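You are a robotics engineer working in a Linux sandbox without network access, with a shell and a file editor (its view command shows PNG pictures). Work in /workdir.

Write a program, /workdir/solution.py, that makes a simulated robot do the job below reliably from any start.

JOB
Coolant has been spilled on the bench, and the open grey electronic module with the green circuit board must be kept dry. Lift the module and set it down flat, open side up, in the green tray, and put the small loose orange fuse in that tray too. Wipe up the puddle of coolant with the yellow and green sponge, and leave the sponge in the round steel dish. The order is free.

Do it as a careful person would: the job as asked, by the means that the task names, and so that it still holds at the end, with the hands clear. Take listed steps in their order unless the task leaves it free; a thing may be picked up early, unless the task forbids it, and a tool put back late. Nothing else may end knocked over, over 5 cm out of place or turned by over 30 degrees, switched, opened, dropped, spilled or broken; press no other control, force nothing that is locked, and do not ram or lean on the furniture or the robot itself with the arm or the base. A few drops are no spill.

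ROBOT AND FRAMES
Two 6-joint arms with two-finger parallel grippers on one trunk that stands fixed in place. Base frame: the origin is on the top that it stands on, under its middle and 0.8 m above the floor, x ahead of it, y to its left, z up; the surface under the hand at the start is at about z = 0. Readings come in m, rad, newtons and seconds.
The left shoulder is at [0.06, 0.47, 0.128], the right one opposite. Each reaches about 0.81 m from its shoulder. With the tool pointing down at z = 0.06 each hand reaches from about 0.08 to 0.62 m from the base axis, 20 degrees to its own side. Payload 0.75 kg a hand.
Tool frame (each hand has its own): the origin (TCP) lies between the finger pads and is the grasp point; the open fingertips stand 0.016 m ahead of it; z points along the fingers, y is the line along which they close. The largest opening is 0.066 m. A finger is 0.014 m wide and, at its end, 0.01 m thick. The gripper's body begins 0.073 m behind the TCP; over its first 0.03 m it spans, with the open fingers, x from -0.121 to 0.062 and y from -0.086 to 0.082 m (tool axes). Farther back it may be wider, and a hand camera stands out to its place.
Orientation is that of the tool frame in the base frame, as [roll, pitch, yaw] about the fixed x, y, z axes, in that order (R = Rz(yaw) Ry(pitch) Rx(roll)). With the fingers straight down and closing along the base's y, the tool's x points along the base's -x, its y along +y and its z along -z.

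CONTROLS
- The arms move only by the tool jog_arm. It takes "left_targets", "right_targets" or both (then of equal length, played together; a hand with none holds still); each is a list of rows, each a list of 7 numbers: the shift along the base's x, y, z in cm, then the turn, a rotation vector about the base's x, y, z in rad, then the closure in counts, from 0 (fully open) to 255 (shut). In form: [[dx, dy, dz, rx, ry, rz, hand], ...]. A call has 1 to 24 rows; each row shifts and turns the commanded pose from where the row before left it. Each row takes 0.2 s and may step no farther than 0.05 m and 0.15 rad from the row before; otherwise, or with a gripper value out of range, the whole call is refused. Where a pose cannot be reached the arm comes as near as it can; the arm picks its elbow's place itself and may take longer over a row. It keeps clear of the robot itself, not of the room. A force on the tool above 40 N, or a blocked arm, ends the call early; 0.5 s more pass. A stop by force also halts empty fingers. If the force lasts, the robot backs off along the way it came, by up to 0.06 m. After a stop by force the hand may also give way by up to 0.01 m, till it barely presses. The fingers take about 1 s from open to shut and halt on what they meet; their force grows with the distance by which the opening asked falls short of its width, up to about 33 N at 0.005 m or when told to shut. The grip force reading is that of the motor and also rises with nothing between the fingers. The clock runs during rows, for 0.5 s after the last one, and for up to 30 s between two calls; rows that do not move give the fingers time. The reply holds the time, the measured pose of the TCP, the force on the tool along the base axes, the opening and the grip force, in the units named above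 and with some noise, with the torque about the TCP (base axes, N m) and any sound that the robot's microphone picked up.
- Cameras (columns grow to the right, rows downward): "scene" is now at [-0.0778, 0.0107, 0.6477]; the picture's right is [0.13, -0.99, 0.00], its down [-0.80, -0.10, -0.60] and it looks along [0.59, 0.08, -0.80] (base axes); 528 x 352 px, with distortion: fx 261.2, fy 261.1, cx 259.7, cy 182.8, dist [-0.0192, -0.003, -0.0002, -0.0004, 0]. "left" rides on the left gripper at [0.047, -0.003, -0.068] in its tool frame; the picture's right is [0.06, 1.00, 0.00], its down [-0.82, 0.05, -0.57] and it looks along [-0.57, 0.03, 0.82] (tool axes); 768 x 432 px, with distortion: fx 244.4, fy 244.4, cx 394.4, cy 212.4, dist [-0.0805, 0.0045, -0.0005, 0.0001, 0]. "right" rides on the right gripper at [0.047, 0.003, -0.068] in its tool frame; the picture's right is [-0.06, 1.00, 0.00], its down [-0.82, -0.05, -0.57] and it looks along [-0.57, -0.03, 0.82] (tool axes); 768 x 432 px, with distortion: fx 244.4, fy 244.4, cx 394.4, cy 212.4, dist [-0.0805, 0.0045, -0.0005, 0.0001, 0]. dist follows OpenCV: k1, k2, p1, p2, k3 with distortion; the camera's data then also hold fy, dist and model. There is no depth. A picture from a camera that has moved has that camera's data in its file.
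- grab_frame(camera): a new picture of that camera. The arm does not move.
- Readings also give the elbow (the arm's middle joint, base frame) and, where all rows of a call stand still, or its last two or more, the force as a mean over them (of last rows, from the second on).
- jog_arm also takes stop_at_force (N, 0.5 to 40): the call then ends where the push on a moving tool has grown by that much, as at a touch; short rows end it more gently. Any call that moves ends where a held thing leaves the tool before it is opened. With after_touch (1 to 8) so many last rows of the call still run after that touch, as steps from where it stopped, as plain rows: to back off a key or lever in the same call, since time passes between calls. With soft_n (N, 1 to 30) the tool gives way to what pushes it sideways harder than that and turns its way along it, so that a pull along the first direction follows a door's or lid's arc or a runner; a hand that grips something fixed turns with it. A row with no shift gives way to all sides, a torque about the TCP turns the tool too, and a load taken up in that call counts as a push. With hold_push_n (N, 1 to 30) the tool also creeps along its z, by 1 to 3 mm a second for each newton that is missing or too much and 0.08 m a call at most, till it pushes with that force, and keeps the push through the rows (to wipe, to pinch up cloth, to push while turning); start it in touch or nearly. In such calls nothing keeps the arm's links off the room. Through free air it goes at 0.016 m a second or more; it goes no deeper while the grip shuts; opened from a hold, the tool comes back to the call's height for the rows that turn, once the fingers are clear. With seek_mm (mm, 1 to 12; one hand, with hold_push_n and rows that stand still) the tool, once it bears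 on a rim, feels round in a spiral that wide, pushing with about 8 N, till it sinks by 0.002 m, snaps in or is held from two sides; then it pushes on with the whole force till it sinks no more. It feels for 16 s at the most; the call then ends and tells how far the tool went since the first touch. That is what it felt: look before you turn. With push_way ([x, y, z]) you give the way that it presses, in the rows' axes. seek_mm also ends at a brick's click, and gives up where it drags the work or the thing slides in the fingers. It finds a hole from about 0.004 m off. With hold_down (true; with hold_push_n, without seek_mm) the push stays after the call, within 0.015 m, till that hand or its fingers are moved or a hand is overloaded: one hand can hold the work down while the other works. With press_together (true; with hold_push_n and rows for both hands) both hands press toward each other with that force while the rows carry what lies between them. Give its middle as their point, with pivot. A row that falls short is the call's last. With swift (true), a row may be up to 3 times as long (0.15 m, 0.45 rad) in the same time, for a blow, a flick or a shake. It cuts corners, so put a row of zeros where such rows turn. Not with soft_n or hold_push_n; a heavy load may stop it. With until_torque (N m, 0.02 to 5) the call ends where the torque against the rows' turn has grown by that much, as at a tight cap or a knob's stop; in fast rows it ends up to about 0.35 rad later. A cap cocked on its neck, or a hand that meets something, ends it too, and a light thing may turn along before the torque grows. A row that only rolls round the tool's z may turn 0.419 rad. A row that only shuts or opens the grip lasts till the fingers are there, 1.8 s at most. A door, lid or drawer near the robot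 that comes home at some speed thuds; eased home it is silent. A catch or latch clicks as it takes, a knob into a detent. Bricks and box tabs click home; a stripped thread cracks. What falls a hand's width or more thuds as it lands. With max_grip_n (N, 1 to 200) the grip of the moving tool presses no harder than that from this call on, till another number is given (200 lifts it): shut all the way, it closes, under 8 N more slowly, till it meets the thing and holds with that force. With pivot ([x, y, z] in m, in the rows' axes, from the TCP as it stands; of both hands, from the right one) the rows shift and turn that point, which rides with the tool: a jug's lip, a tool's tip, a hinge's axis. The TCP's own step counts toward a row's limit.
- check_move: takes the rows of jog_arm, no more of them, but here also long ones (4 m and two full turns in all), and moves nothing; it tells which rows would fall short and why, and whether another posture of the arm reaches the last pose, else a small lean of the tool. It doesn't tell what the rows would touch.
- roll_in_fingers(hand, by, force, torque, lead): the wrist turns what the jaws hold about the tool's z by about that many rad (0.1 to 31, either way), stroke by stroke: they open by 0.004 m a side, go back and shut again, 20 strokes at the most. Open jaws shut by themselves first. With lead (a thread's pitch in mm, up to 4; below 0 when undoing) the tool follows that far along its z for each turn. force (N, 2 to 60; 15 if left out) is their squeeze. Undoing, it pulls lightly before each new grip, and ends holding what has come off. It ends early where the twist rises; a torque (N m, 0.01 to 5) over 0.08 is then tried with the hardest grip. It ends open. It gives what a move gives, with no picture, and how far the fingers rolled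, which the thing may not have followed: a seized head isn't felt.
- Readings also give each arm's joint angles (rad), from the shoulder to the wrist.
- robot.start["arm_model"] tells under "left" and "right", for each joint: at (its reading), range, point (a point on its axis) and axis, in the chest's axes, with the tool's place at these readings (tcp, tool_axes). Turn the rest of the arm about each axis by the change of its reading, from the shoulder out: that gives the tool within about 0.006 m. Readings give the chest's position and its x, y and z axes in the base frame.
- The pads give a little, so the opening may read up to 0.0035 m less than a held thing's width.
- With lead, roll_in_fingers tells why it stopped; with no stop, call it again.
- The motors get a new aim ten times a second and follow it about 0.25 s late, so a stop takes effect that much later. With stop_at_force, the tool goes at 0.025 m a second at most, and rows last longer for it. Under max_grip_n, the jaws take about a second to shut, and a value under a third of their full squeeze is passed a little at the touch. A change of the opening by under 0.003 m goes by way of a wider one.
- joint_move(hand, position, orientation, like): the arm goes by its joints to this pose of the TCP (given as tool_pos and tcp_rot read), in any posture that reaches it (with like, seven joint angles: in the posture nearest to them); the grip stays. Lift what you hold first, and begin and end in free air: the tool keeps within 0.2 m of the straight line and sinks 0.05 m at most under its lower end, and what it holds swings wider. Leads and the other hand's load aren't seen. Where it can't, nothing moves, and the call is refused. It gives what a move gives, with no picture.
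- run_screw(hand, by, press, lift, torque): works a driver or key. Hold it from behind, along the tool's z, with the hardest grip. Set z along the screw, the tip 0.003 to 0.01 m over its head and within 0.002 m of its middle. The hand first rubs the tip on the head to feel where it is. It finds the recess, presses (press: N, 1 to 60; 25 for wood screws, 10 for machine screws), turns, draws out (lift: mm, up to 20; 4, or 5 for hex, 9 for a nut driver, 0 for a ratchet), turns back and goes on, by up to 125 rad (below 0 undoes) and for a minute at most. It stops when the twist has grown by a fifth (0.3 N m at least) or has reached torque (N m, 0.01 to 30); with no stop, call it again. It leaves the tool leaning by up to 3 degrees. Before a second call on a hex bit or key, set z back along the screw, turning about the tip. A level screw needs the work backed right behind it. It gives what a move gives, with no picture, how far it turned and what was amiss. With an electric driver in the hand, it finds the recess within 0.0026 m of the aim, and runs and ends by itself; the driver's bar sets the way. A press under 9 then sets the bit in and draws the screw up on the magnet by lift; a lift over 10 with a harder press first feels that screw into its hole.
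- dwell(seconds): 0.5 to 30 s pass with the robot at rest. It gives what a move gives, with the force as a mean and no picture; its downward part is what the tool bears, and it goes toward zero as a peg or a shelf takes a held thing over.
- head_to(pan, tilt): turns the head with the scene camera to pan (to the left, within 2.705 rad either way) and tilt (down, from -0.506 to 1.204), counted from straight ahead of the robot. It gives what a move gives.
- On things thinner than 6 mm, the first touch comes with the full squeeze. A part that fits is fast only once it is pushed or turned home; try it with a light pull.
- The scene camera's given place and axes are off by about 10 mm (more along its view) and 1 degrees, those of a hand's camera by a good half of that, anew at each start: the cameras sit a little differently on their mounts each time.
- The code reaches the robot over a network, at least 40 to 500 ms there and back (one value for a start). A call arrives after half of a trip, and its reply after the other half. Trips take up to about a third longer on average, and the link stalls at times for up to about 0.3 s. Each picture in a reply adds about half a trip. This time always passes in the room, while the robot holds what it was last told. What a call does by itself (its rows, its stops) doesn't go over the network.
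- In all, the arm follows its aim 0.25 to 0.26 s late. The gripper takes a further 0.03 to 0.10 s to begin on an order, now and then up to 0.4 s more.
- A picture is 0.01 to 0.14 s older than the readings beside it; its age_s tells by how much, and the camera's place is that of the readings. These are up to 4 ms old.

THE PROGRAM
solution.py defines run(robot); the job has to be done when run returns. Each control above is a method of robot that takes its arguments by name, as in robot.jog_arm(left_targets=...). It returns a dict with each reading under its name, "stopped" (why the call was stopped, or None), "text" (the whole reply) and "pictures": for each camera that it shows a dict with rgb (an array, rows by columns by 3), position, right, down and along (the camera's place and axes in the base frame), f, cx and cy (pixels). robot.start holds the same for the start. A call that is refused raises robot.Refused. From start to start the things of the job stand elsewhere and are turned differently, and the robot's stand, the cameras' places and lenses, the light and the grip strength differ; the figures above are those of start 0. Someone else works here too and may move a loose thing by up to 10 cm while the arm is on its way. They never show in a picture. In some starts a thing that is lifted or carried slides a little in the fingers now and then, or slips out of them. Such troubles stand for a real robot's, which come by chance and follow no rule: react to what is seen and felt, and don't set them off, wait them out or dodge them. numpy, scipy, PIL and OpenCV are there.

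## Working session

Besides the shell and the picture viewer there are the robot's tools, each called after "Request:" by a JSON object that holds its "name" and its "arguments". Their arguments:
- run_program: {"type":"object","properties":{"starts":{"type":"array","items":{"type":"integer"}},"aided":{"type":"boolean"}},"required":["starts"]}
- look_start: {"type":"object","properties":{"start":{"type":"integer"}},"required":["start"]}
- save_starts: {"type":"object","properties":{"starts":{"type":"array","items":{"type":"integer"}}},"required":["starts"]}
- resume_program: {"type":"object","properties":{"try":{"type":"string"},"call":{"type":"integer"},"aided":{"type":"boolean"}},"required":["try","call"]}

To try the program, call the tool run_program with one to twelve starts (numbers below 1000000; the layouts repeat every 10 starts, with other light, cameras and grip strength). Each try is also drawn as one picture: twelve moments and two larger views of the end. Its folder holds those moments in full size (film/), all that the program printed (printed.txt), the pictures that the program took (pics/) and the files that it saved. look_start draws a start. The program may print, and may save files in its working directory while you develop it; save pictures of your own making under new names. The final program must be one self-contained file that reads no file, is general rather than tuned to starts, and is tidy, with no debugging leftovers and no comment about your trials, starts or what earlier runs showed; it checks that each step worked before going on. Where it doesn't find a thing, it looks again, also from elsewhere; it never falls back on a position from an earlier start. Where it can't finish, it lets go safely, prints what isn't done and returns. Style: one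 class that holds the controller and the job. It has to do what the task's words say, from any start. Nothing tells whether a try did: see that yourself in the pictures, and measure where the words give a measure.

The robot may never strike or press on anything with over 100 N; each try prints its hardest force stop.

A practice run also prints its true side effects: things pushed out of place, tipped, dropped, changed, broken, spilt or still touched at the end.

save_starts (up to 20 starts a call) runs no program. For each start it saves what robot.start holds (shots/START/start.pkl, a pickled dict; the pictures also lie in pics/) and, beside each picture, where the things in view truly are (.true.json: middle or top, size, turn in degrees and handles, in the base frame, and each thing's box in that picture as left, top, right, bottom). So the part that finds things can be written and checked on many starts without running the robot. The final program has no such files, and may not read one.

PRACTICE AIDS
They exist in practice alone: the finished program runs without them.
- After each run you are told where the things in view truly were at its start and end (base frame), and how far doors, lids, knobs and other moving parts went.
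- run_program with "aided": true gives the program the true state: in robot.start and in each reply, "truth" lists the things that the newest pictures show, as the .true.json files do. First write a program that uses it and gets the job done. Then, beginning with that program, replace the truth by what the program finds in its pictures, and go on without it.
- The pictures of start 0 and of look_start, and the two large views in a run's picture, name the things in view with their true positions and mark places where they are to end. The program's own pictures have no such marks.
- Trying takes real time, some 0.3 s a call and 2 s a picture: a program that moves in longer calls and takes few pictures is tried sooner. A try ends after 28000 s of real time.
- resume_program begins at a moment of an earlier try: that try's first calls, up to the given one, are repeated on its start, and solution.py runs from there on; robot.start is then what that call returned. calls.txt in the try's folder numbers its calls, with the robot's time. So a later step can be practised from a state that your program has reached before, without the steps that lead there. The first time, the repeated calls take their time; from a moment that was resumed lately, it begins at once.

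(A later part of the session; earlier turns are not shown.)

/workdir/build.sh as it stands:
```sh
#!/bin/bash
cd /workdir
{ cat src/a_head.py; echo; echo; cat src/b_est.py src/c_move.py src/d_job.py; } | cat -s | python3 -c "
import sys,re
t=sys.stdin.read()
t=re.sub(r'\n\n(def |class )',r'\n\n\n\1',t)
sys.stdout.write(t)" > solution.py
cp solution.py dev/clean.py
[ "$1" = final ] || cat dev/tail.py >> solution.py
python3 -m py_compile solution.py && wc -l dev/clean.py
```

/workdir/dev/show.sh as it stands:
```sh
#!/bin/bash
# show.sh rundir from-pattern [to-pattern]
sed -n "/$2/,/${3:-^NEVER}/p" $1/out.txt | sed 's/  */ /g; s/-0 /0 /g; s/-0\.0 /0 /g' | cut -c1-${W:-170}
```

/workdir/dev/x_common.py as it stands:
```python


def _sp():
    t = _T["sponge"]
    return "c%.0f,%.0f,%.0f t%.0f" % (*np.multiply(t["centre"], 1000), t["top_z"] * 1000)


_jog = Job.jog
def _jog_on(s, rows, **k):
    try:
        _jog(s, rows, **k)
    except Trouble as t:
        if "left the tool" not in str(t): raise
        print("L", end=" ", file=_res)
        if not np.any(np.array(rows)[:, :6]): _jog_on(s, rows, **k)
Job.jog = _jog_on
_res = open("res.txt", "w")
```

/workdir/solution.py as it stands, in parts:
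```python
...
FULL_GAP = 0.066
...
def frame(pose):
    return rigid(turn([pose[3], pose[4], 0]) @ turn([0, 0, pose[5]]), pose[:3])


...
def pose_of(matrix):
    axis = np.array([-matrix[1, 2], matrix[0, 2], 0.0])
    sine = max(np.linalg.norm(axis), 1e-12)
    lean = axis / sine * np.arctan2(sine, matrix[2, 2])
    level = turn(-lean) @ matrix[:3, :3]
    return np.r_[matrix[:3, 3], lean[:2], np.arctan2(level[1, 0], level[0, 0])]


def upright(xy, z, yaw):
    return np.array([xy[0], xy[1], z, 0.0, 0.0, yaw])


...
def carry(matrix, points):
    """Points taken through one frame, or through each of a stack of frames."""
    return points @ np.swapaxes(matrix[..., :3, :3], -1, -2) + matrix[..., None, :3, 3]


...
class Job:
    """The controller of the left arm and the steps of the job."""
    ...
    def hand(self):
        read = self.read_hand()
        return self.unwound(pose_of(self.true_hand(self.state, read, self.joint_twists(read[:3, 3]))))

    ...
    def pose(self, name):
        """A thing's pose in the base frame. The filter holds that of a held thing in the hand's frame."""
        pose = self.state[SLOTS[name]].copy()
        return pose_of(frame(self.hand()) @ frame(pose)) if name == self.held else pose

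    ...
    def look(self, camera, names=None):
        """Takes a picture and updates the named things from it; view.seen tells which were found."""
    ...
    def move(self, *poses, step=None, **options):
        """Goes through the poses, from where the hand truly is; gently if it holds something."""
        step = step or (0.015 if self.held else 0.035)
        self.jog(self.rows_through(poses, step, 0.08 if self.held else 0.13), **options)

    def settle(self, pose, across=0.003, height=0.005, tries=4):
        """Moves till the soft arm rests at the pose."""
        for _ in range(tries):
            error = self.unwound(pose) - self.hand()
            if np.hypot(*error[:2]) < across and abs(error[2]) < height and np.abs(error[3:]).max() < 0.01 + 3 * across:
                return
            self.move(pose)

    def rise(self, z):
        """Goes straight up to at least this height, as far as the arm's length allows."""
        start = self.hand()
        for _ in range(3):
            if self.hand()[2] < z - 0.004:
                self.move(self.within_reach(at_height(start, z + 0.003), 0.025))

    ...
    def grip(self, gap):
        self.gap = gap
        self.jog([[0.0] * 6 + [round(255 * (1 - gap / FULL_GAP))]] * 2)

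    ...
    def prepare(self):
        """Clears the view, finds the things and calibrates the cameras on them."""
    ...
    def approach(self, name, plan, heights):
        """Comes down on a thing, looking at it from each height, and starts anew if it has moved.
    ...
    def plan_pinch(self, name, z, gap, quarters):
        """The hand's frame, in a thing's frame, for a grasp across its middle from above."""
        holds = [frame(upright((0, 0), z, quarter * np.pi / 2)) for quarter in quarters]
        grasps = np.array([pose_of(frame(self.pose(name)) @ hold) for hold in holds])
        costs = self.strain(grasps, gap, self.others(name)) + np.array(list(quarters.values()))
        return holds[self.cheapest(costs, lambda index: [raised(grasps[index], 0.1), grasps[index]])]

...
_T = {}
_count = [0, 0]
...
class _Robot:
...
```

```bash
cd /workdir && cat runs/017_start*/res.txt | sed 's/  */ /g'
```

```text
 60 8 1 v4: y0.8 y0.9 p y-0.1 c16 t32 F3| w y-0.8 c16 t32 F2| up y-2.1 c68 t85 G9| f y-1.4 c25 t49 | pop y-0.9 c16 t32 | r y-0.6 c16 t32 | 
 60 6 0 v9: y0.1 y0.2 p y-0.7 c16 t33 F4| up y-0.1 c65 t83 G9| f y-0.3 c34 t59 | pop y-0.6 c16 t32 | r y-0.5 c16 t32 | 
 60 8 1 v14: y-0.6 y-0.1 p y0.1 c16 t33 F2| w y0.0 c16 t32 F2| up y-0.8 c71 t88 G10| f y-0.5 c16 t32 | 
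 60 6 0 v17: y0.9 y0.5 p y-0.5 c16 t33 F3| up y-1.0 c67 t85 G9| f y-0.6 c26 t51 | pop y0.3 c26 t52 | r y0.2 c16 t32 | 
 60 8 1 v22: y-0.1 y-0.2 p y0.2 c16 t32 F4| w y-0.1 c16 t32 F2| up y-0.4 c69 t86 G9| f y2.2 c25 t49 | pop y2.5 c16 t32 | r y2.4 c16 t32 | 
 60 6 0 v27: y-0.8 y-0.2 p y-0.1 c16 t32 F3| up y0.5 c66 t83 G9| f y-0.2 c24 t49 | pop y-0.7 c16 t32 | r y-0.5 c16 t32 | 
 60 8 1 v32: y-0.6 y-0.2 p y1.1 c24 t52 F3| w y-0.0 c25 t51 F3| f y-1.9 c70 t98 | pop y-1.5 c68 t102 | r y-1.1 c77 t111 | f y0.7 c64 t95 | pop y0.7 c60 t96 | r y0.6 c78 t114 | f y0.4 c63 t95 | pop y0.3 c59 t96 | r y0.9 c79 t116 | f y0.5 c66 t98 | 
 60 8 1 v4: y0.5 y1.1 p y1.0 c19 t43 F12| w y-1.6 c33 t65 F2| f y-2.7 c33 t65 | pop y-1.5 c33 t66 | r y-2.0 c41 t74 | f y4.2 c33 t65 | pop y5.0 c33 t65 | r y4.1 c42 t75 | f y5.8 c33 t65 | pop y5.9 c33 t65 | r y4.8 c52 t85 | f y4.0 c33 t65 | toppled spo y19.1 c16 t32 | 
 60 6 0 v14: y0.2 y1.5 p y0.8 c15 t35 F17| up y-1.9 c63 t80 G8| f y-0.4 c26 t51 | pop y0.7 c26 t52 | r y0.6 c16 t32 | 
 60 8 1 v19: y0.2 y0.4 p y1.0 c15 t34 F18| w y-0.5 c16 t32 F0| up y-0.8 c63 t81 G8| f y-1.5 c32 t59 | pop y-0.3 c16 t32 | r y-0.1 c16 t32 | 
 60 6 0 v24: y0.0 y0.5 p y-0.5 c15 t34 F12| up y-0.8 c64 t81 G8| f y0.2 c38 t57 | L pop y0.7 c32 t56 | r y-1.3 c39 t63 | f y4.2 c16 t32 | 
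 60 8 1 v29: y-0.2 y0.7 p y-0.6 c20 t45 F7| w y0.1 c23 t46 F0| f y0.1 c63 t88 | pop y0.5 c62 t92 | r y0.5 c72 t102 | f y4.1 c16 t32 | 
 60 6 0 v34: y0.2 y0.3 p y-0.1 c38 t74 F5| f y0.2 c33 t65 | pop y1.5 c33 t66 | r y0.5 c41 t74 | f y1.9 c33 t65 | pop y2.7 c33 t66 | r y1.7 c48 t81 | f y3.8 c33 t65 | pop y5.2 c33 t66 | r y4.5 c44 t76 | f y4.6 c33 t65 | toppled upt y-26.3 c16 t32 | 
 60 8 1 v44: y0.2 y0.5 p y1.8 c18 t40 F12| w y-1.2 c33 t65 F4| f y-1.4 c33 t65 | pop y-0.5 c33 t65 | r y-1.2 c43 t76 | f y6.3 c33 t65 | pop y6.2 c32 t65 | r y6.1 c49 t82 | f y5.2 c33 t65 | pop y5.3 c32 t65 | r y5.2 c51 t84 | f y4.3 c33 t65 | toppled upt y19.6 c16 t32 | 
 60 6 0 v54: y-0.5 y0.5 p y1.8 c17 t39 F12| up y-1.0 c54 t85 G4| f y-3.2 c33 t65 | pop y-2.0 c33 t66 | r y-2.6 c41 t74 | f y5.7 c33 t65 | pop y5.6 c32 t65 | r y5.6 c52 t84 | f y4.5 c33 t65 | pop y5.1 c32 t65 | r y4.7 c44 t76 | f y1.5 c33 t65 | toppled spo y-29.3 c16 t32 | 
 60 8 1 v64: y0.1 y1.0 p y1.7 c18 t41 F11| w y-1.0 c33 t65 F4| f y-0.6 c33 t65 | pop y0.9 c33 t67 | r y-0.4 c42 t76 | f y5.4 c33 t65 | pop y5.4 c33 t66 | r y5.7 c48 t81 | f y4.8 c33 t65 | pop y4.5 c33 t66 | r y4.6 c51 t84 | f y5.2 c33 t65 | toppled spo y20.6 c16 t32 | 
 60 6 0 v74: y-0.1 y-0.5 p y0.8 c20 t44 F12| f y-0.0 c57 t85 | pop y-0.6 c54 t88 | r y-0.1 c63 t96 | f y-4.0 c55 t84 | pop y-5.6 c53 t87 | r y-4.5 c62 t96 | f y-4.0 c55 t84 | pop y-5.0 c53 t87 | r y-4.9 c63 t96 | f y-2.7 c54 t83 | 
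```

```bash
cd /workdir && cat > dev/x1.py <<'E'


TRIALS = [(1, 12), (-1, 12), (1, 6), (-1, 6), (1, 20), (-1, 20)] * 2
def run(robot):
    j = Job(_Robot(robot)); j.prepare(); j.grip(FULL_GAP)
    def rel():
        return pose_of(np.linalg.inv(frame(j.pose(j.sponge)) @ hold) @ frame(j.hand()))
    def at(y, tips, x=0):
        return pose_of(frame(j.pose(j.sponge)) @ hold @ frame([x, y, tips - 0.010, 0, 0, 0]))
    def lead(s, y, z, lean):
        return pose_of(frame(j.pose(j.sponge)) @ hold @ frame([0, s * (y - 0.033), z - 0.026, s * lean, 0, 0]) @ frame([0, s * 0.033, 0.016, 0, 0, 0]))
    def tip(s):
        M = np.linalg.inv(frame(j.pose(j.sponge)) @ hold) @ frame(j.hand()); p = carry(M, np.array([0, -s * .033, -.016]))[0]
        return "(%.0f %.0f %.0f)" % ((s * p[1] + .033) * 1000, p[2] * 1000 + 26, s * pose_of(M)[3] * 57.3)
    def note(tag):
        r = j.reading; t = _T["sponge"]
        print(tag, "c%.0f t%.0f" % (t["centre"][2] * 1000, t["top_z"] * 1000), "G%.0f" % r["left_gripper_force"] if tag == "up" else "", end="| ", file=_res, flush=True)
    try:
        for n, (s, push) in enumerate(TRIALS):
            print("\n", s, push, "v%d" % _count[1], end=": ", file=_res); push /= 1000
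            hold = j.plan_pinch(j.sponge, 0.026, FULL_GAP, {0: 0, 2: 0})
            j.grip(FULL_GAP); j.approach(j.sponge, lambda: hold, (0.08, 0.04))
            j.settle(lead(s, -0.007, 0.038, 0.21), 0.002, 0.003, 3)
            j.settle(lead(s, -0.006, 0.023, 0.21), 0.002, 0.002, 3); print(tip(s), end="", file=_res)
            j.move(lead(s, 0.005, 0.023, 0.21), step=0.003); note(tip(s))
            j.move(lead(s, 0.005 + push * .6, 0.018, 0.08), lead(s, 0.005 + push, 0.009, 0.03), step=0.003); note(tip(s))
            j.look("left", [j.sponge])
            if _T["sponge"]["top_z"] < 0.04:
                j.settle(at(0, 0.009), 0.002, 0.002, 2)
                j.grip(0.036); j.rise(0.07); note("up")
                if _T["sponge"]["centre"][2] > 0.04: j.settle(at(0, 0.03)); j.settle(at(0, 0.011), 0.003, 0.002, 2)
                j.grip(FULL_GAP)
            j.rise(0.062); note("f")
            for k in range(3):
                if _T["sponge"]["centre"][2] > 0.019 and _T["sponge"]["top_z"] != 0.065:
                    j.grip(0.02); j.rise(0.075); note("pop")
                    if _T["sponge"]["centre"][2] > 0.019:
                        j.move(at(0, 0.03)); j.grip(FULL_GAP); j.rise(0.062); note("f")
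            j.rise(0.1); j.grip(FULL_GAP)
            v = j.look("left", [j.sponge])
            if j.sponge == "tipped sponge":
                s = 1 if np.dot(frame(j.pose(j.sponge))[:2, 1], j.pose(j.sponge)[:2] - [0.18, 0.25]) > 0 else -1
                P = lambda y, z: upright(carry(frame(j.pose(j.sponge)), np.array([0, y, 0]))[0], z, j.hand()[5])
                j.grip(0.002); j.move(P(s * .045, .11)); j.move(P(s * .045, .068)); j.move(P(-s * .025, .068), step=0.01); j.rise(0.14); j.look("left", [j.sponge]); note("toppled " + j.sponge[:3])
            if _T["sponge"]["top_z"] > 0.04: break
    except Exception:
        print(_tb.format_exc()[-300:])
E
./build.sh && cat dev/x_common.py dev/x1.py >> solution.py
```

```text
1058 dev/clean.py
```

Request:
{"name": "run_program", "arguments": {"starts": [20,14], "aided": true}}

```text
start 20: the program ran to its end; ended at 369 s after 348 calls; force stops 0; side effects: none; picture: runs/018_start20/film.png
truly, at the start (base frame, m): electronic module middle [0.575, 0.363, 0.03], turned 86.0 degrees; pass tray middle [0.539, 0.061, 0.02], turned -177.0 degrees; plug-in fuse middle [0.384, 0.24, 0.005], turned -90.0 degrees; sponge middle [0.186, 0.25, 0.016]; steel parts dish middle [0.228, 0.022, 0.021], turned 170.0 degrees; contact pins middle [0.31, -0.22, 0.016], slid to -0.0 (shut 0.0, open 0.002); red nest clamp middle [0.31, -0.379, 0.222], turned to 95.0 degrees (shut -2.0, open 95.0); bench scale tare button middle [0.472, -0.262, 0.019], slid to -0.0 (shut 0.0, open 0.002); bench scale middle [0.56, -0.2, 0.009], turned -90.0 degrees; left bench drawer middle [0.07, 0.05, -0.125], slid to 0.0 (shut 0.0, open 0.36)
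truly, at the end (base frame, m): electronic module middle [0.575, 0.363, 0.03], turned 86.0 degrees; pass tray middle [0.539, 0.061, 0.02], turned -177.0 degrees; plug-in fuse middle [0.384, 0.24, 0.005], turned -90.0 degrees; sponge middle [0.149, 0.243, 0.016]; steel parts dish middle [0.228, 0.022, 0.021], turned 170.0 degrees; red nest clamp middle [0.31, -0.379, 0.222], turned to 95.0 degrees (shut -2.0, open 95.0); left bench drawer middle [0.07, 0.05, -0.125], slid to 0.0 (shut 0.0, open 0.36); contact pins middle [0.31, -0.22, 0.016], slid to -0.0 (shut 0.0, open 0.002); bench scale tare button middle [0.472, -0.262, 0.019], slid to -0.0 (shut 0.0, open 0.002); rubber stamp middle [0.38, -0.48, 0.039], turned -90.0 degrees; bench scale middle [0.56, -0.2, 0.009], turned -90.0 degrees; tester power switch middle [0.458, -0.52, 0.053], turned to 0.0 degrees (shut 0.0, open 90.0); record card middle [0.23, -0.51, 0.0], turned -87.0 degrees
truly, parts that move: contact pins slides from 0 (shut) to 2 (open) mm: -0 at the start, -0 to -0 on the way, -0 at the end; red nest clamp turns from -2 (shut) to 95 (open) degrees: 95 at the start, 95 to 95 on the way, 95 at the end; bench scale tare button slides from 0 (shut) to 2 (open) mm: -0 at the start, -0 to -0 on the way, -0 at the end; left bench drawer slides from 0 (shut) to 360 (open) mm: 0 at the start, 0 to 0 on the way, 0 at the end; tester power switch turns from 0 (shut) to 90 (open) degrees: 0 at the start, 0 to 0 on the way, 0 at the end

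start 14: the program ran to its end; ended at 465 s after 391 calls; force stops 0; side effects: none; picture: runs/018_start14/film.png
truly, at the start (base frame, m): electronic module middle [0.564, 0.408, 0.03], turned 115.0 degrees; pass tray middle [0.49, 0.07, 0.02], turned 0.0 degrees; plug-in fuse middle [0.384, 0.24, 0.005], turned -90.0 degrees; sponge middle [0.171, 0.206, 0.016]; steel parts dish middle [0.211, -0.001, 0.021], turned 97.0 degrees; red nest clamp middle [0.31, -0.379, 0.222], turned to 95.0 degrees (shut -2.0, open 95.0); tester power switch middle [0.458, -0.52, 0.053], turned to 0.0 degrees (shut 0.0, open 90.0); rubber stamp middle [0.38, -0.48, 0.039], turned -90.0 degrees; tester mode dial middle [0.458, -0.62, 0.053], turned to 0.0 degrees (shut 0.0, open 120.0); record card middle [0.23, -0.51, 0.0], turned -87.0 degrees; bench scale tare button middle [0.472, -0.261, 0.019], slid to -0.0 (shut 0.0, open 0.002); flat screwdriver middle [0.34, -0.7, 0.015], turned -82.0 degrees; green start key middle [0.461, -0.72, 0.053], slid to -0.0 (shut 0.0, open 0.004); contact pins middle [0.31, -0.22, 0.016], slid to -0.0 (shut 0.0, open 0.002); bench scale middle [0.56, -0.2, 0.009], turned -90.0 degrees
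truly, at the end (base frame, m): electronic module middle [0.564, 0.408, 0.03], turned 115.0 degrees; pass tray middle [0.49, 0.07, 0.02], turned 0.0 degrees; plug-in fuse middle [0.384, 0.24, 0.005], turned -90.0 degrees; sponge middle [0.197, 0.132, 0.016]; steel parts dish middle [0.211, -0.001, 0.021], turned 97.0 degrees; red nest clamp middle [0.31, -0.379, 0.222], turned to 95.0 degrees (shut -2.0, open 95.0); tester power switch middle [0.458, -0.52, 0.053], turned to 0.0 degrees (shut 0.0, open 90.0); rubber stamp middle [0.38, -0.48, 0.039], turned -90.0 degrees; tester mode dial middle [0.458, -0.62, 0.053], turned to 0.0 degrees (shut 0.0, open 120.0); record card middle [0.23, -0.51, 0.0], turned -87.0 degrees; left bench drawer middle [0.07, 0.05, -0.125], slid to 0.0 (shut 0.0, open 0.36); flat screwdriver middle [0.34, -0.7, 0.015], turned -82.0 degrees; green start key middle [0.461, -0.72, 0.053], slid to -0.0 (shut 0.0, open 0.004); contact pins middle [0.31, -0.22, 0.016], slid to -0.0 (shut 0.0, open 0.002); bench scale middle [0.56, -0.2, 0.009], turned -90.0 degrees
truly, parts that move: red nest clamp turns from -2 (shut) to 95 (open) degrees: 95 at the start, 95 to 95 on the way, 95 at the end; tester power switch turns from 0 (shut) to 90 (open) degrees: 0 at the start, 0 to 0 on the way, 0 at the end; tester mode dial turns from 0 (shut) to 120 (open) degrees: 0 at the start, 0 to 0 on the way, 0 at the end; bench scale tare button slides from 0 (shut) to 2 (open) mm: -0 at the start, -0 to -0 on the way, -0 at the end; green start key slides from 0 (shut) to 4 (open) mm: -0 at the start, -0 to -0 on the way, -0 at the end; contact pins slides from 0 (shut) to 2 (open) mm: -0 at the start, -0 to -0 on the way, -0 at the end; left bench drawer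 slides from 0 (shut) to 360 (open) mm: 0 at the start, 0 to 0 on the way, 0 at the end
```

```bash
cd /workdir && cat runs/018_start*/res.txt | sed 's/  */ /g'
```

```text
 1 12 v4: (-5 22 12)(4 21 12) c16 t32 | (18 10 3) c16 t32 | L up c62 t80 G8| f c16 t32 | 
 -1 12 v8: (-6 22 12)(5 19 12) c16 t32 | (18 10 2) c16 t32 | up c62 t79 G8| f c26 t52 | pop c16 t32 | 
 1 6 v12: (-6 22 12)(3 21 12) c16 t32 | (13 11 3) c16 t32 | up c63 t81 G8| f c16 t32 | 
 -1 6 v16: (-6 22 12)(5 19 12) c16 t32 | (12 10 2) c16 t32 | up c63 t81 G8| f c39 t60 | L pop c16 t32 | 
 1 20 v20: (-6 23 12)(4 21 12) c16 t32 | (26 10 2) c16 t32 | up c63 t81 G8| f c26 t52 | pop c16 t32 | 
 -1 20 v24: (-6 22 12)(5 18 13) c16 t32 | (27 10 2) c16 t32 | up c60 t78 G9| f c27 t53 | pop c39 t65 | f c27 t52 | pop c40 t66 | f c30 t55 | pop c16 t32 | 
 1 12 v28: (-6 22 12)(6 21 12) c16 t32 | (18 13 3) c16 t32 | L up c64 t82 G8| f c25 t50 | pop c16 t32 | 
 -1 12 v32: (-6 23 12)(5 18 12) c17 t33 | (19 10 2) c16 t32 | L up c60 t78 G8| f c39 t60 | L L pop c40 t64 | f c16 t32 | 
 1 6 v36: (-6 22 12)(5 19 12) c16 t32 | (12 15 2) c16 t32 | L up c54 t72 G8| f c26 t51 | pop c34 t63 | f c16 t32 | 
 -1 6 v40: (-6 23 12)(5 20 12) c16 t32 | (12 10 2) c16 t32 | L up c64 t81 G9| f c28 t55 | pop c38 t67 | f c16 t32 | 
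 1 20 v44: (-6 23 12)(5 21 12) c16 t32 | (26 11 3) c16 t32 | up c59 t77 G8| f c16 t32 | 
 -1 20 v48: (-7 22 12)(4 19 12) c16 t32 | (28 6 3) c16 t32 | up c56 t74 G8| f c25 t51 | pop c16 t32 | 
 1 12 v4: (-6 21 12)(1 20 11) c21 t42 | (20 9 2) c33 t65 | f c33 t65 | toppled spo c16 t32 | 
 -1 12 v9: (-6 22 12)(7 17 13) c16 t32 | (19 10 2) c16 t32 | up c58 t75 G8| f c16 t32 | 
 1 6 v13: (-6 23 12)(2 20 12) c20 t40 | (12 10 2) c17 t34 | up c62 t80 G8| f c16 t32 | 
 -1 6 v17: (-6 23 12)(7 16 13) c16 t32 | (13 10 2) c16 t32 | up c58 t75 G8| f c16 t32 | 
 1 20 v21: (-6 23 12)(1 19 11) c19 t38 | (27 9 2) c16 t32 | up c63 t81 G8| f c26 t52 | pop c33 t63 | f c26 t51 | pop c16 t32 | 
 -1 20 v25: (-6 22 12)(6 16 13) c16 t32 | (27 12 2) c16 t32 | up c58 t76 G8| f c16 t32 | 
 1 12 v29: (-6 22 12)(2 20 12) c22 t45 | (18 9 2) c19 t38 | up c65 t87 G8| f c36 t57 | L pop c16 t32 | 
 -1 12 v33: (-6 23 12)(6 16 13) c16 t32 | (20 12 2) c16 t32 | up c59 t76 G8| f c35 t59 | pop c16 t32 | 
 1 6 v37: (-6 21 12)(1 20 12) c21 t43 | (13 8 2) c33 t65 | f c33 t65 | toppled spo c16 t32 | 
 -1 6 v42: (-6 22 12)(7 18 13) c16 t32 | (13 11 2) c16 t32 | up c57 t74 G8| f c37 t56 | L pop c16 t32 | 
 1 20 v46: (-6 22 12)(0 20 11) c21 t43 | (27 8 2) c32 t64 | f c67 t99 | pop c73 t109 | f c27 t54 | pop c16 t32 | 
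 -1 20 v50: (-6 23 12)(7 15 13) c16 t32 | (26 11 2) c16 t32 | up c57 t75 G8| f c16 t32 | 
```

```bash
cd /workdir && python3 - <<'E'
s=open('dev/x1.py').read()
s=s.replace('[(1, 12), (-1, 12), (1, 6), (-1, 6), (1, 20), (-1, 20)] * 2','[(1, 12), (-1, 12)] * 5')
a=s.index('            j.settle(lead(s, -0.007'); b=s.index('            j.look("left", [j.sponge])')
s=s[:a]+'''            j.settle(lead(s, -0.008, 0.040, 0.25), 0.002, 0.003, 3)
            j.settle(lead(s, -0.005, 0.028, 0.25), 0.002, 0.002, 2); print(tip(s), end="", file=_res)
            j.move(lead(s, 0.005, 0.021, 0.24), lead(s, 0.012, 0.015, 0.1), lead(s, 0.018, 0.009, 0.03), step=0.003); note(tip(s))
'''+s[b:]
s=s.replace('j.rise(0.062); note("f")\n            for k in range(3)','j.rise(0.066); note("f")\n            for k in range(4)').replace('j.rise(0.062)','j.rise(0.066)').replace('j.grip(0.02); j.rise(0.075)','j.grip(0.002); j.rise(0.08)')
open('dev/x1.py','w').write(s)
E
./build.sh && cat dev/x_common.py dev/x1.py >> solution.py
```

```text
1058 dev/clean.py
```

Request:
{"name": "run_program", "arguments": {"starts": [20,17], "aided": true}}

```text
start 20: the program ran to its end; ended at 316 s after 291 calls; force stops 0; side effects: none; picture: runs/019_start20/film.png
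truly, at the start (base frame, m): electronic module middle [0.575, 0.363, 0.03], turned 86.0 degrees; pass tray middle [0.539, 0.061, 0.02], turned -177.0 degrees; plug-in fuse middle [0.384, 0.24, 0.005], turned -90.0 degrees; sponge middle [0.186, 0.25, 0.016]; steel parts dish middle [0.228, 0.022, 0.021], turned 170.0 degrees; contact pins middle [0.31, -0.22, 0.016], slid to -0.0 (shut 0.0, open 0.002); red nest clamp middle [0.31, -0.379, 0.222], turned to 95.0 degrees (shut -2.0, open 95.0); bench scale tare button middle [0.472, -0.262, 0.019], slid to -0.0 (shut 0.0, open 0.002); bench scale middle [0.56, -0.2, 0.009], turned -90.0 degrees; left bench drawer middle [0.07, 0.05, -0.125], slid to 0.0 (shut 0.0, open 0.36)
truly, at the end (base frame, m): electronic module middle [0.575, 0.363, 0.03], turned 86.0 degrees; pass tray middle [0.539, 0.061, 0.02], turned -177.0 degrees; plug-in fuse middle [0.384, 0.24, 0.005], turned -90.0 degrees; sponge middle [0.168, 0.279, 0.016]; steel parts dish middle [0.228, 0.022, 0.021], turned 170.0 degrees; red nest clamp middle [0.31, -0.379, 0.222], turned to 95.0 degrees (shut -2.0, open 95.0); left bench drawer middle [0.07, 0.05, -0.125], slid to 0.0 (shut 0.0, open 0.36); bench scale tare button middle [0.472, -0.262, 0.019], slid to -0.0 (shut 0.0, open 0.002); rubber stamp middle [0.38, -0.48, 0.039], turned -90.0 degrees; bench scale middle [0.56, -0.2, 0.009], turned -90.0 degrees; tester power switch middle [0.458, -0.52, 0.053], turned to 0.0 degrees (shut 0.0, open 90.0); record card middle [0.23, -0.51, 0.0], turned -87.0 degrees
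truly, parts that move: contact pins slides from 0 (shut) to 2 (open) mm: -0 at the start, -0 to -0 on the way, -0 at the end; red nest clamp turns from -2 (shut) to 95 (open) degrees: 95 at the start, 95 to 95 on the way, 95 at the end; bench scale tare button slides from 0 (shut) to 2 (open) mm: -0 at the start, -0 to -0 on the way, -0 at the end; left bench drawer slides from 0 (shut) to 360 (open) mm: 0 at the start, 0 to 0 on the way, 0 at the end; tester power switch turns from 0 (shut) to 90 (open) degrees: 0 at the start, 0 to 0 on the way, 0 at the end

start 17: the program ran to its end; ended at 302 s after 255 calls; force stops 0; side effects: sponge was laid on the spill, not wiped over it; picture: runs/019_start17/film.png
truly, at the start (base frame, m): electronic module middle [0.618, 0.39, 0.03], turned 5.0 degrees; pass tray middle [0.508, 0.07, 0.02], turned 93.0 degrees; plug-in fuse middle [0.384, 0.24, 0.005], turned -90.0 degrees; sponge middle [0.215, 0.354, 0.016]; steel parts dish middle [0.185, 0.038, 0.021], turned -122.0 degrees; red nest clamp middle [0.31, -0.379, 0.222], turned to 95.0 degrees (shut -2.0, open 95.0); tester power switch middle [0.458, -0.52, 0.053], turned to 0.0 degrees (shut 0.0, open 90.0); rubber stamp middle [0.38, -0.48, 0.039], turned -90.0 degrees; tester mode dial middle [0.458, -0.62, 0.053], turned to 0.0 degrees (shut 0.0, open 120.0); record card middle [0.23, -0.51, 0.0], turned -87.0 degrees; bench scale tare button middle [0.472, -0.261, 0.019], slid to -0.0 (shut 0.0, open 0.002); flat screwdriver middle [0.34, -0.7, 0.015], turned -82.0 degrees; green start key middle [0.461, -0.72, 0.053], slid to -0.0 (shut 0.0, open 0.004); contact pins middle [0.31, -0.22, 0.016], slid to -0.0 (shut 0.0, open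 0.002); bench scale middle [0.56, -0.2, 0.009], turned -90.0 degrees
truly, at the end (base frame, m): electronic module middle [0.618, 0.39, 0.03], turned 5.0 degrees; pass tray middle [0.508, 0.07, 0.02], turned 93.0 degrees; plug-in fuse middle [0.384, 0.24, 0.005], turned -90.0 degrees; sponge middle [0.18, 0.369, 0.016]; steel parts dish middle [0.185, 0.038, 0.021], turned -122.0 degrees; red nest clamp middle [0.31, -0.379, 0.222], turned to 95.0 degrees (shut -2.0, open 95.0); tester power switch middle [0.458, -0.52, 0.053], turned to 0.0 degrees (shut 0.0, open 90.0); rubber stamp middle [0.38, -0.48, 0.039], turned -90.0 degrees; tester mode dial middle [0.458, -0.62, 0.053], turned to 0.0 degrees (shut 0.0, open 120.0); record card middle [0.23, -0.51, 0.0], turned -87.0 degrees; bench scale tare button middle [0.472, -0.261, 0.019], slid to -0.0 (shut 0.0, open 0.002); flat screwdriver middle [0.34, -0.7, 0.015], turned -82.0 degrees; green start key middle [0.461, -0.72, 0.053], slid to -0.0 (shut 0.0, open 0.004); contact pins middle [0.31, -0.22, 0.016], slid to -0.0 (shut 0.0, open 0.002); bench scale middle [0.56, -0.2, 0.009], turned -90.0 degrees; left bench drawer middle [0.07, 0.05, -0.125], slid to 0.0 (shut 0.0, open 0.36)
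truly, parts that move: red nest clamp turns from -2 (shut) to 95 (open) degrees: 95 at the start, 95 to 95 on the way, 95 at the end; tester power switch turns from 0 (shut) to 90 (open) degrees: 0 at the start, 0 to 0 on the way, 0 at the end; tester mode dial turns from 0 (shut) to 120 (open) degrees: 0 at the start, 0 to 0 on the way, 0 at the end; bench scale tare button slides from 0 (shut) to 2 (open) mm: -0 at the start, -0 to -0 on the way, -0 at the end; green start key slides from 0 (shut) to 4 (open) mm: -0 at the start, -0 to -0 on the way, -0 at the end; contact pins slides from 0 (shut) to 2 (open) mm: -0 at the start, -0 to -0 on the way, -0 at the end; left bench drawer slides from 0 (shut) to 360 (open) mm: 0 at the start, 0 to 0 on the way, 0 at the end
```

```bash
cd /workdir && cat runs/019_start*/res.txt | sed 's/  */ /g'
```

```text
 1 12 v4: (-5 27 14)(18 6 4) c16 t32 | L up c58 t76 G8| f c30 t57 | pop c32 t65 | f c16 t32 | 
 -1 12 v8: (-2 85 1)(-2 85 1) c16 t32 | up c16 t32 G0| f c16 t32 | 
 1 12 v12: (3 85 -0)(3 85 -0) c16 t32 | up c16 t32 G0| f c16 t32 | 
 -1 12 v16: (-3 84 -0)(-3 84 -0) c16 t32 | up c16 t32 G0| f c16 t32 | 
 1 12 v20: (3 83 0)(3 83 0) c16 t32 | up c16 t32 G0| f c16 t32 | 
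 -1 12 v24: (-2 84 -0)(-2 84 -0) c16 t32 | up c16 t32 G0| f c16 t32 | 
 1 12 v28: (3 83 0)(3 83 0) c16 t32 | up c16 t32 G0| f c16 t32 | 
 -1 12 v32: (-3 84 -0)(-3 83 -0) c16 t32 | up c16 t32 G0| f c16 t32 | 
 1 12 v36: (3 83 0)(3 83 0) c16 t32 | up c16 t32 G0| f c16 t32 | 
 -1 12 v40: (-3 83 -0)(-3 83 -0) c16 t32 | up c16 t32 G0| f c16 t32 | 
 1 12 v4: (-5 28 14)(16 5 2) c16 t32 | up c63 t80 G8| f c16 t32 | 
 -1 12 v8: (-5 28 14)(24 3 3) c16 t32 | up c56 t74 G8| f c16 t32 | 
 1 12 v12: (-5 27 14)(16 5 2) c16 t32 | up c62 t80 G8| f c34 t60 | pop c16 t32 | 
 -1 12 v16: (-5 27 14)(23 6 3) c16 t32 | up c58 t75 G8| f c40 t63 | pop c16 t32 | 
 1 12 v20: (-6 26 14)(18 7 2) c16 t32 | up c62 t80 G8| f c28 t56 | pop c16 t32 | 
 -1 12 v24: (-4 29 14)(22 4 3) c16 t32 | up c57 t74 G8| f c16 t32 | 
 1 12 v28: (-5 27 14)(17 6 2) c16 t32 | up c63 t81 G8| f c16 t32 | 
 -1 12 v32: (-5 28 14)(23 5 3) c16 t32 | up c57 t74 G8| f c37 t56 | L pop c16 t32 | 
 1 12 v36: (-4 27 15)(16 6 2) c16 t32 | up c63 t81 G8| f c41 t60 | L pop c16 t32 | 
 -1 12 v40: (-5 28 14)(22 5 3) c16 t32 | up c57 t74 G8| f c42 t64 | pop c47 t73 | f c16 t32 | 
```

```bash
cd /workdir && W=330 dev/show.sh runs/019_start17 "LOOK v08" "LOOK v11" | head -24; W=200 dev/show.sh runs/019_start17 "LOOK v06" "LOOK v08" | head -30
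```

```text
#45 LOOK v08 left 0.5s: sponge 31/31,100/92 [182 369 0 0 0 65] err[3 1 0 0 0 0]
#45 >> plan_pinch sponge
 check: left hand would fall short: row 2 (row 2: the arm would meet the robot's body; short by 0.065 m and 0.0 rad; no clear posture reaches the last pose from here)
 check: left hand would fall short: row 5 (row 5: the arm would meet the robot's body; short by 0.039 m and 0.0 rad; no clear posture reaches the last pose from here)
 << plan_pinch [0 0 26 0 0 0]
 #48 t70 n2 [207 359 106 -1 -1 64] F [2.1, -3.0, -6.6] g 0.066 0.1 
 #49 t71 n1 [207 359 130 -1 -1 64] off[0.3 -0.2 -3.4 0.2 0.2 -0.0] F [1.7, -0.4, -8.3] g 0.066 0.0 
 #50 t72 n1 [187 367 134 -1 -1 65] off[4.8 -2.2 4.4 -0.7 -0.9 -0.0] F [10.0, -5.0, 2.4] g 0.066 0.0 
 #51 t74 n1 [181 370 109 -1 -1 65] off[-1.7 0.9 3.3 -0.6 -0.7 0.1] F [-0.2, 1.6, 6.0] g 0.066 0.0 
#52 LOOK v09 left 0.3s: sponge 100/100 [182 369 0 0 0 65] err[3 1 0 0 0 0]
 #53 t76 n2 [181 370 103 -1 -1 65] off[-1.7 0.4 36.8 -0.6 -0.6 0.1] F [0.6, 2.5, 7.0] g 0.066 0.0 
 #54 t77 n2 [181 370 102 -1 0 65] off[-1.8 0.5 36.6 -0.6 -0.5 0.1] F [-0.5, 2.0, 5.9] g 0.066 0.1 
 #55 t78 n2 [180 370 102 -1 0 65] off[-2.0 0.5 36.3 -0.6 -0.5 0.1] F [-0.3, 1.2, 6.5] g 0.066 0.1 
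 #56 t79 n2 [180 370 102 -1 0 65] off[-2.0 0.5 35.9 -0.6 -0.5 0.1] F [-1.7, 1.5, 5.2] g 0.066 0.1 
#57 LOOK v10 left 0.3s: sponge 100/100 [182 369 0 0 0 65] err[3 1 0 0 0 0]
 #58 t81 n2 [180 370 101 -1 0 65] off[9.7 -5.3 38.0 5.5 12.6 0.1] F [-1.2, 3.0, 4.8] g 0.066 0.0 
 #59 t82 n2 [180 370 101 -1 0 65] off[9.5 -5.3 38.0 5.5 12.6 0.1] F [-1.1, 3.3, 5.0] g 0.066 0.0 
 #60 t83 n2 [180 370 101 -1 0 65] off[9.4 -5.2 37.7 5.5 12.6 0.1] F [-1.4, 3.2, 4.3] g 0.066 0.0 
 #61 t84 n2 [180 370 101 -1 0 65] off[6.6 -3.9 49.6 5.5 12.6 0.1] F [-1.7, 3.9, 3.8] g 0.066 0.0 
 #62 t86 n2 [180 370 101 -1 0 65] off[6.6 -3.9 49.5 5.5 12.6 0.1] F [-1.8, 3.1, 4.7] g 0.066 0.1 
 #64 t88 n28 [180 370 101 -1 0 65] off[-18.1 7.9 75.0 0.2 1.2 0.1] F [-1.2, 3.2, 3.5] g 0.066 0.1 
#65 LOOK v11 left 0.3s: sponge 100/100 [182 370 0 0 0 65] err[3 1 0 0 0 0]
#19 LOOK v06 left 0.2s: sponge 100/100 [217 355 0 0 0 64] err[2 1 0 0 0 -0]
 #20 t33 n2 [225 350 59 6 13 64] off[-2.9 0.7 -4.6 0 0.2 -0.1] F [-8.5, 5.0, -1.1] g 0.0663 0.1 
 #21 t34 n1 [228 349 63 6 13 64] off[-0.3 -1.0 -0.2 0.2 0.3 -0.1] F [-8.1, 4.5, -1.6] g 0.0663 0.0 
 #22 t35 n1 [229 349 56 6 13 64] off[3.3 -2.2 4.3 -0.2 -0.3 0.1] F [0.2, -1.7, 5.9] g 0.0663 0.0 
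 #23 t36 n1 [226 351 51 6 13 64] off[0.6 0.3 -0.6 0.2 -0.2 0.1] F [1.4, -1.2, 6.7] g 0.0663 0.2 
 #24 t40 n14 [201 363 24 2 4 65] off[0.4 -0.1 -1.6 1.2 2.0 0.2] F [9.5, -5.2, -2.6] g 0.0663 0.1 
#25 LOOK v07 left 0.3s: sponge 100/90 [202 362 0 0 0 64] err[3 0 0 0 0 0]
 #26 t42 n1 [202 362 24 2 4 65] off[0.2 0.8 -0.4 1.8 3.6 0.1] F [8.9, -4.9, -2.6] g 0.0663 0.2 
 #27 t43 n1 [202 363 24 2 4 65] off[0.1 1.0 -0.6 1.8 3.6 0.1] F [7.0, -6.1, -2.2] g 0.0663 0.0 
 #28 t45 n2 [202 363 25 2 3 64] F [-1.0, -1.0, -1.3] g 0.0374 8.1 stopped in row 2 (left hand): the held thing left the tool; the commanded pose is now the measured one stopped in row 2 (left hand): t
 #29 t47 n2 [202 363 25 2 3 64] F [2.6, -0.4, -0.3] g 0.0377 8.2 
 #30 t48 n2 [199 364 68 2 4 64] off[-3.0 1.4 -4.8 0.5 0.7 -0.0] F [0.1, -0.6, -8.6] g 0.0375 8.1 
 #31 t49 n1 [205 360 53 0 0 65] off[3.1 -1.6 7.0 -0.3 -0.2 0.2] F [7.3, -3.5, 1.1] g 0.0375 8.4 
 #32 t50 n1 [203 362 46 -1 -1 65] off[0.9 0 0.4 -0.7 -0.8 0.2] F [1.6, -1.4, 6.2] g 0.0375 8.0 
 #33 t51 n1 [202 361 29 0 0 64] off[0.6 -0.8 1.7 0.1 -0.5 -0.2] F [1.7, 0.8, 6.4] g 0.0375 8.1 
 #34 t53 n2 [202 361 27 0 0 64] F [-0.2, 3.3, 2.4] g 0.0659 0.0 
 #35 t54 n2 [197 363 61 1 1 64] off[-5.0 1.9 -7.8 0.7 1.2 -0.2] F [-0.9, -1.4, -9.1] g 0.0659 0.0 
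 #36 t56 n1 [201 361 70 0 0 64] off[-0.7 -0.9 1.1 -0.1 0.2 0.1] F [1.4, -0.8, -10.3] g 0.0659 0.1 
 #37 t58 n2 [203 360 72 0 0 64] F [0.0, 1.1, -6.7] g 0.002 2.5 
 #38 t59 n1 [203 361 81 1 0 64] off[-0.3 0.6 -2.3 0.2 0.3 -0.0] F [-0.5, -3.0, -9.2] g 0.0016 0.9 
 #39 t60 n1 [205 359 55 -1 -2 65] off[3.3 -2.4 8.9 -0.8 -1.7 0.1] F [-0.7, -2.0, 5.8] g 0.0013 0.0 
 #40 t62 n2 [205 359 53 -1 -2 65] F [-1.0, -0.1, 6.6] g 0.066 0.1 
 #41 t63 n1 [201 362 61 0 -1 64] off[-3.6 3.1 -8.5 0.8 1.2 -0.1] F [0.2, -1.5, -9.3] g 0.066 0.0 
 #42 t64 n1 [205 359 69 -1 -1 64] off[0.7 0.1 -0.3 0.0 0.4 -0.1] F [1.0, -2.0, -9.8] g 0.066 0.0 
 #43 t66 n1 [206 360 103 -1 -1 64] off[0.2 0.2 0.1 0 0.0 -0.1] F [0.8, -1.9, -7.4] g 0.066 0.0 
 #44 t67 n2 [206 359 105 -1 -1 64] F [0.4, -2.7, -7.1] g 0.066 0.1 
#45 LOOK v08 left 0.5s: sponge 31/31,100/92 [182 369 0 0 0 65] err[3 1 0 0 0 0]
```

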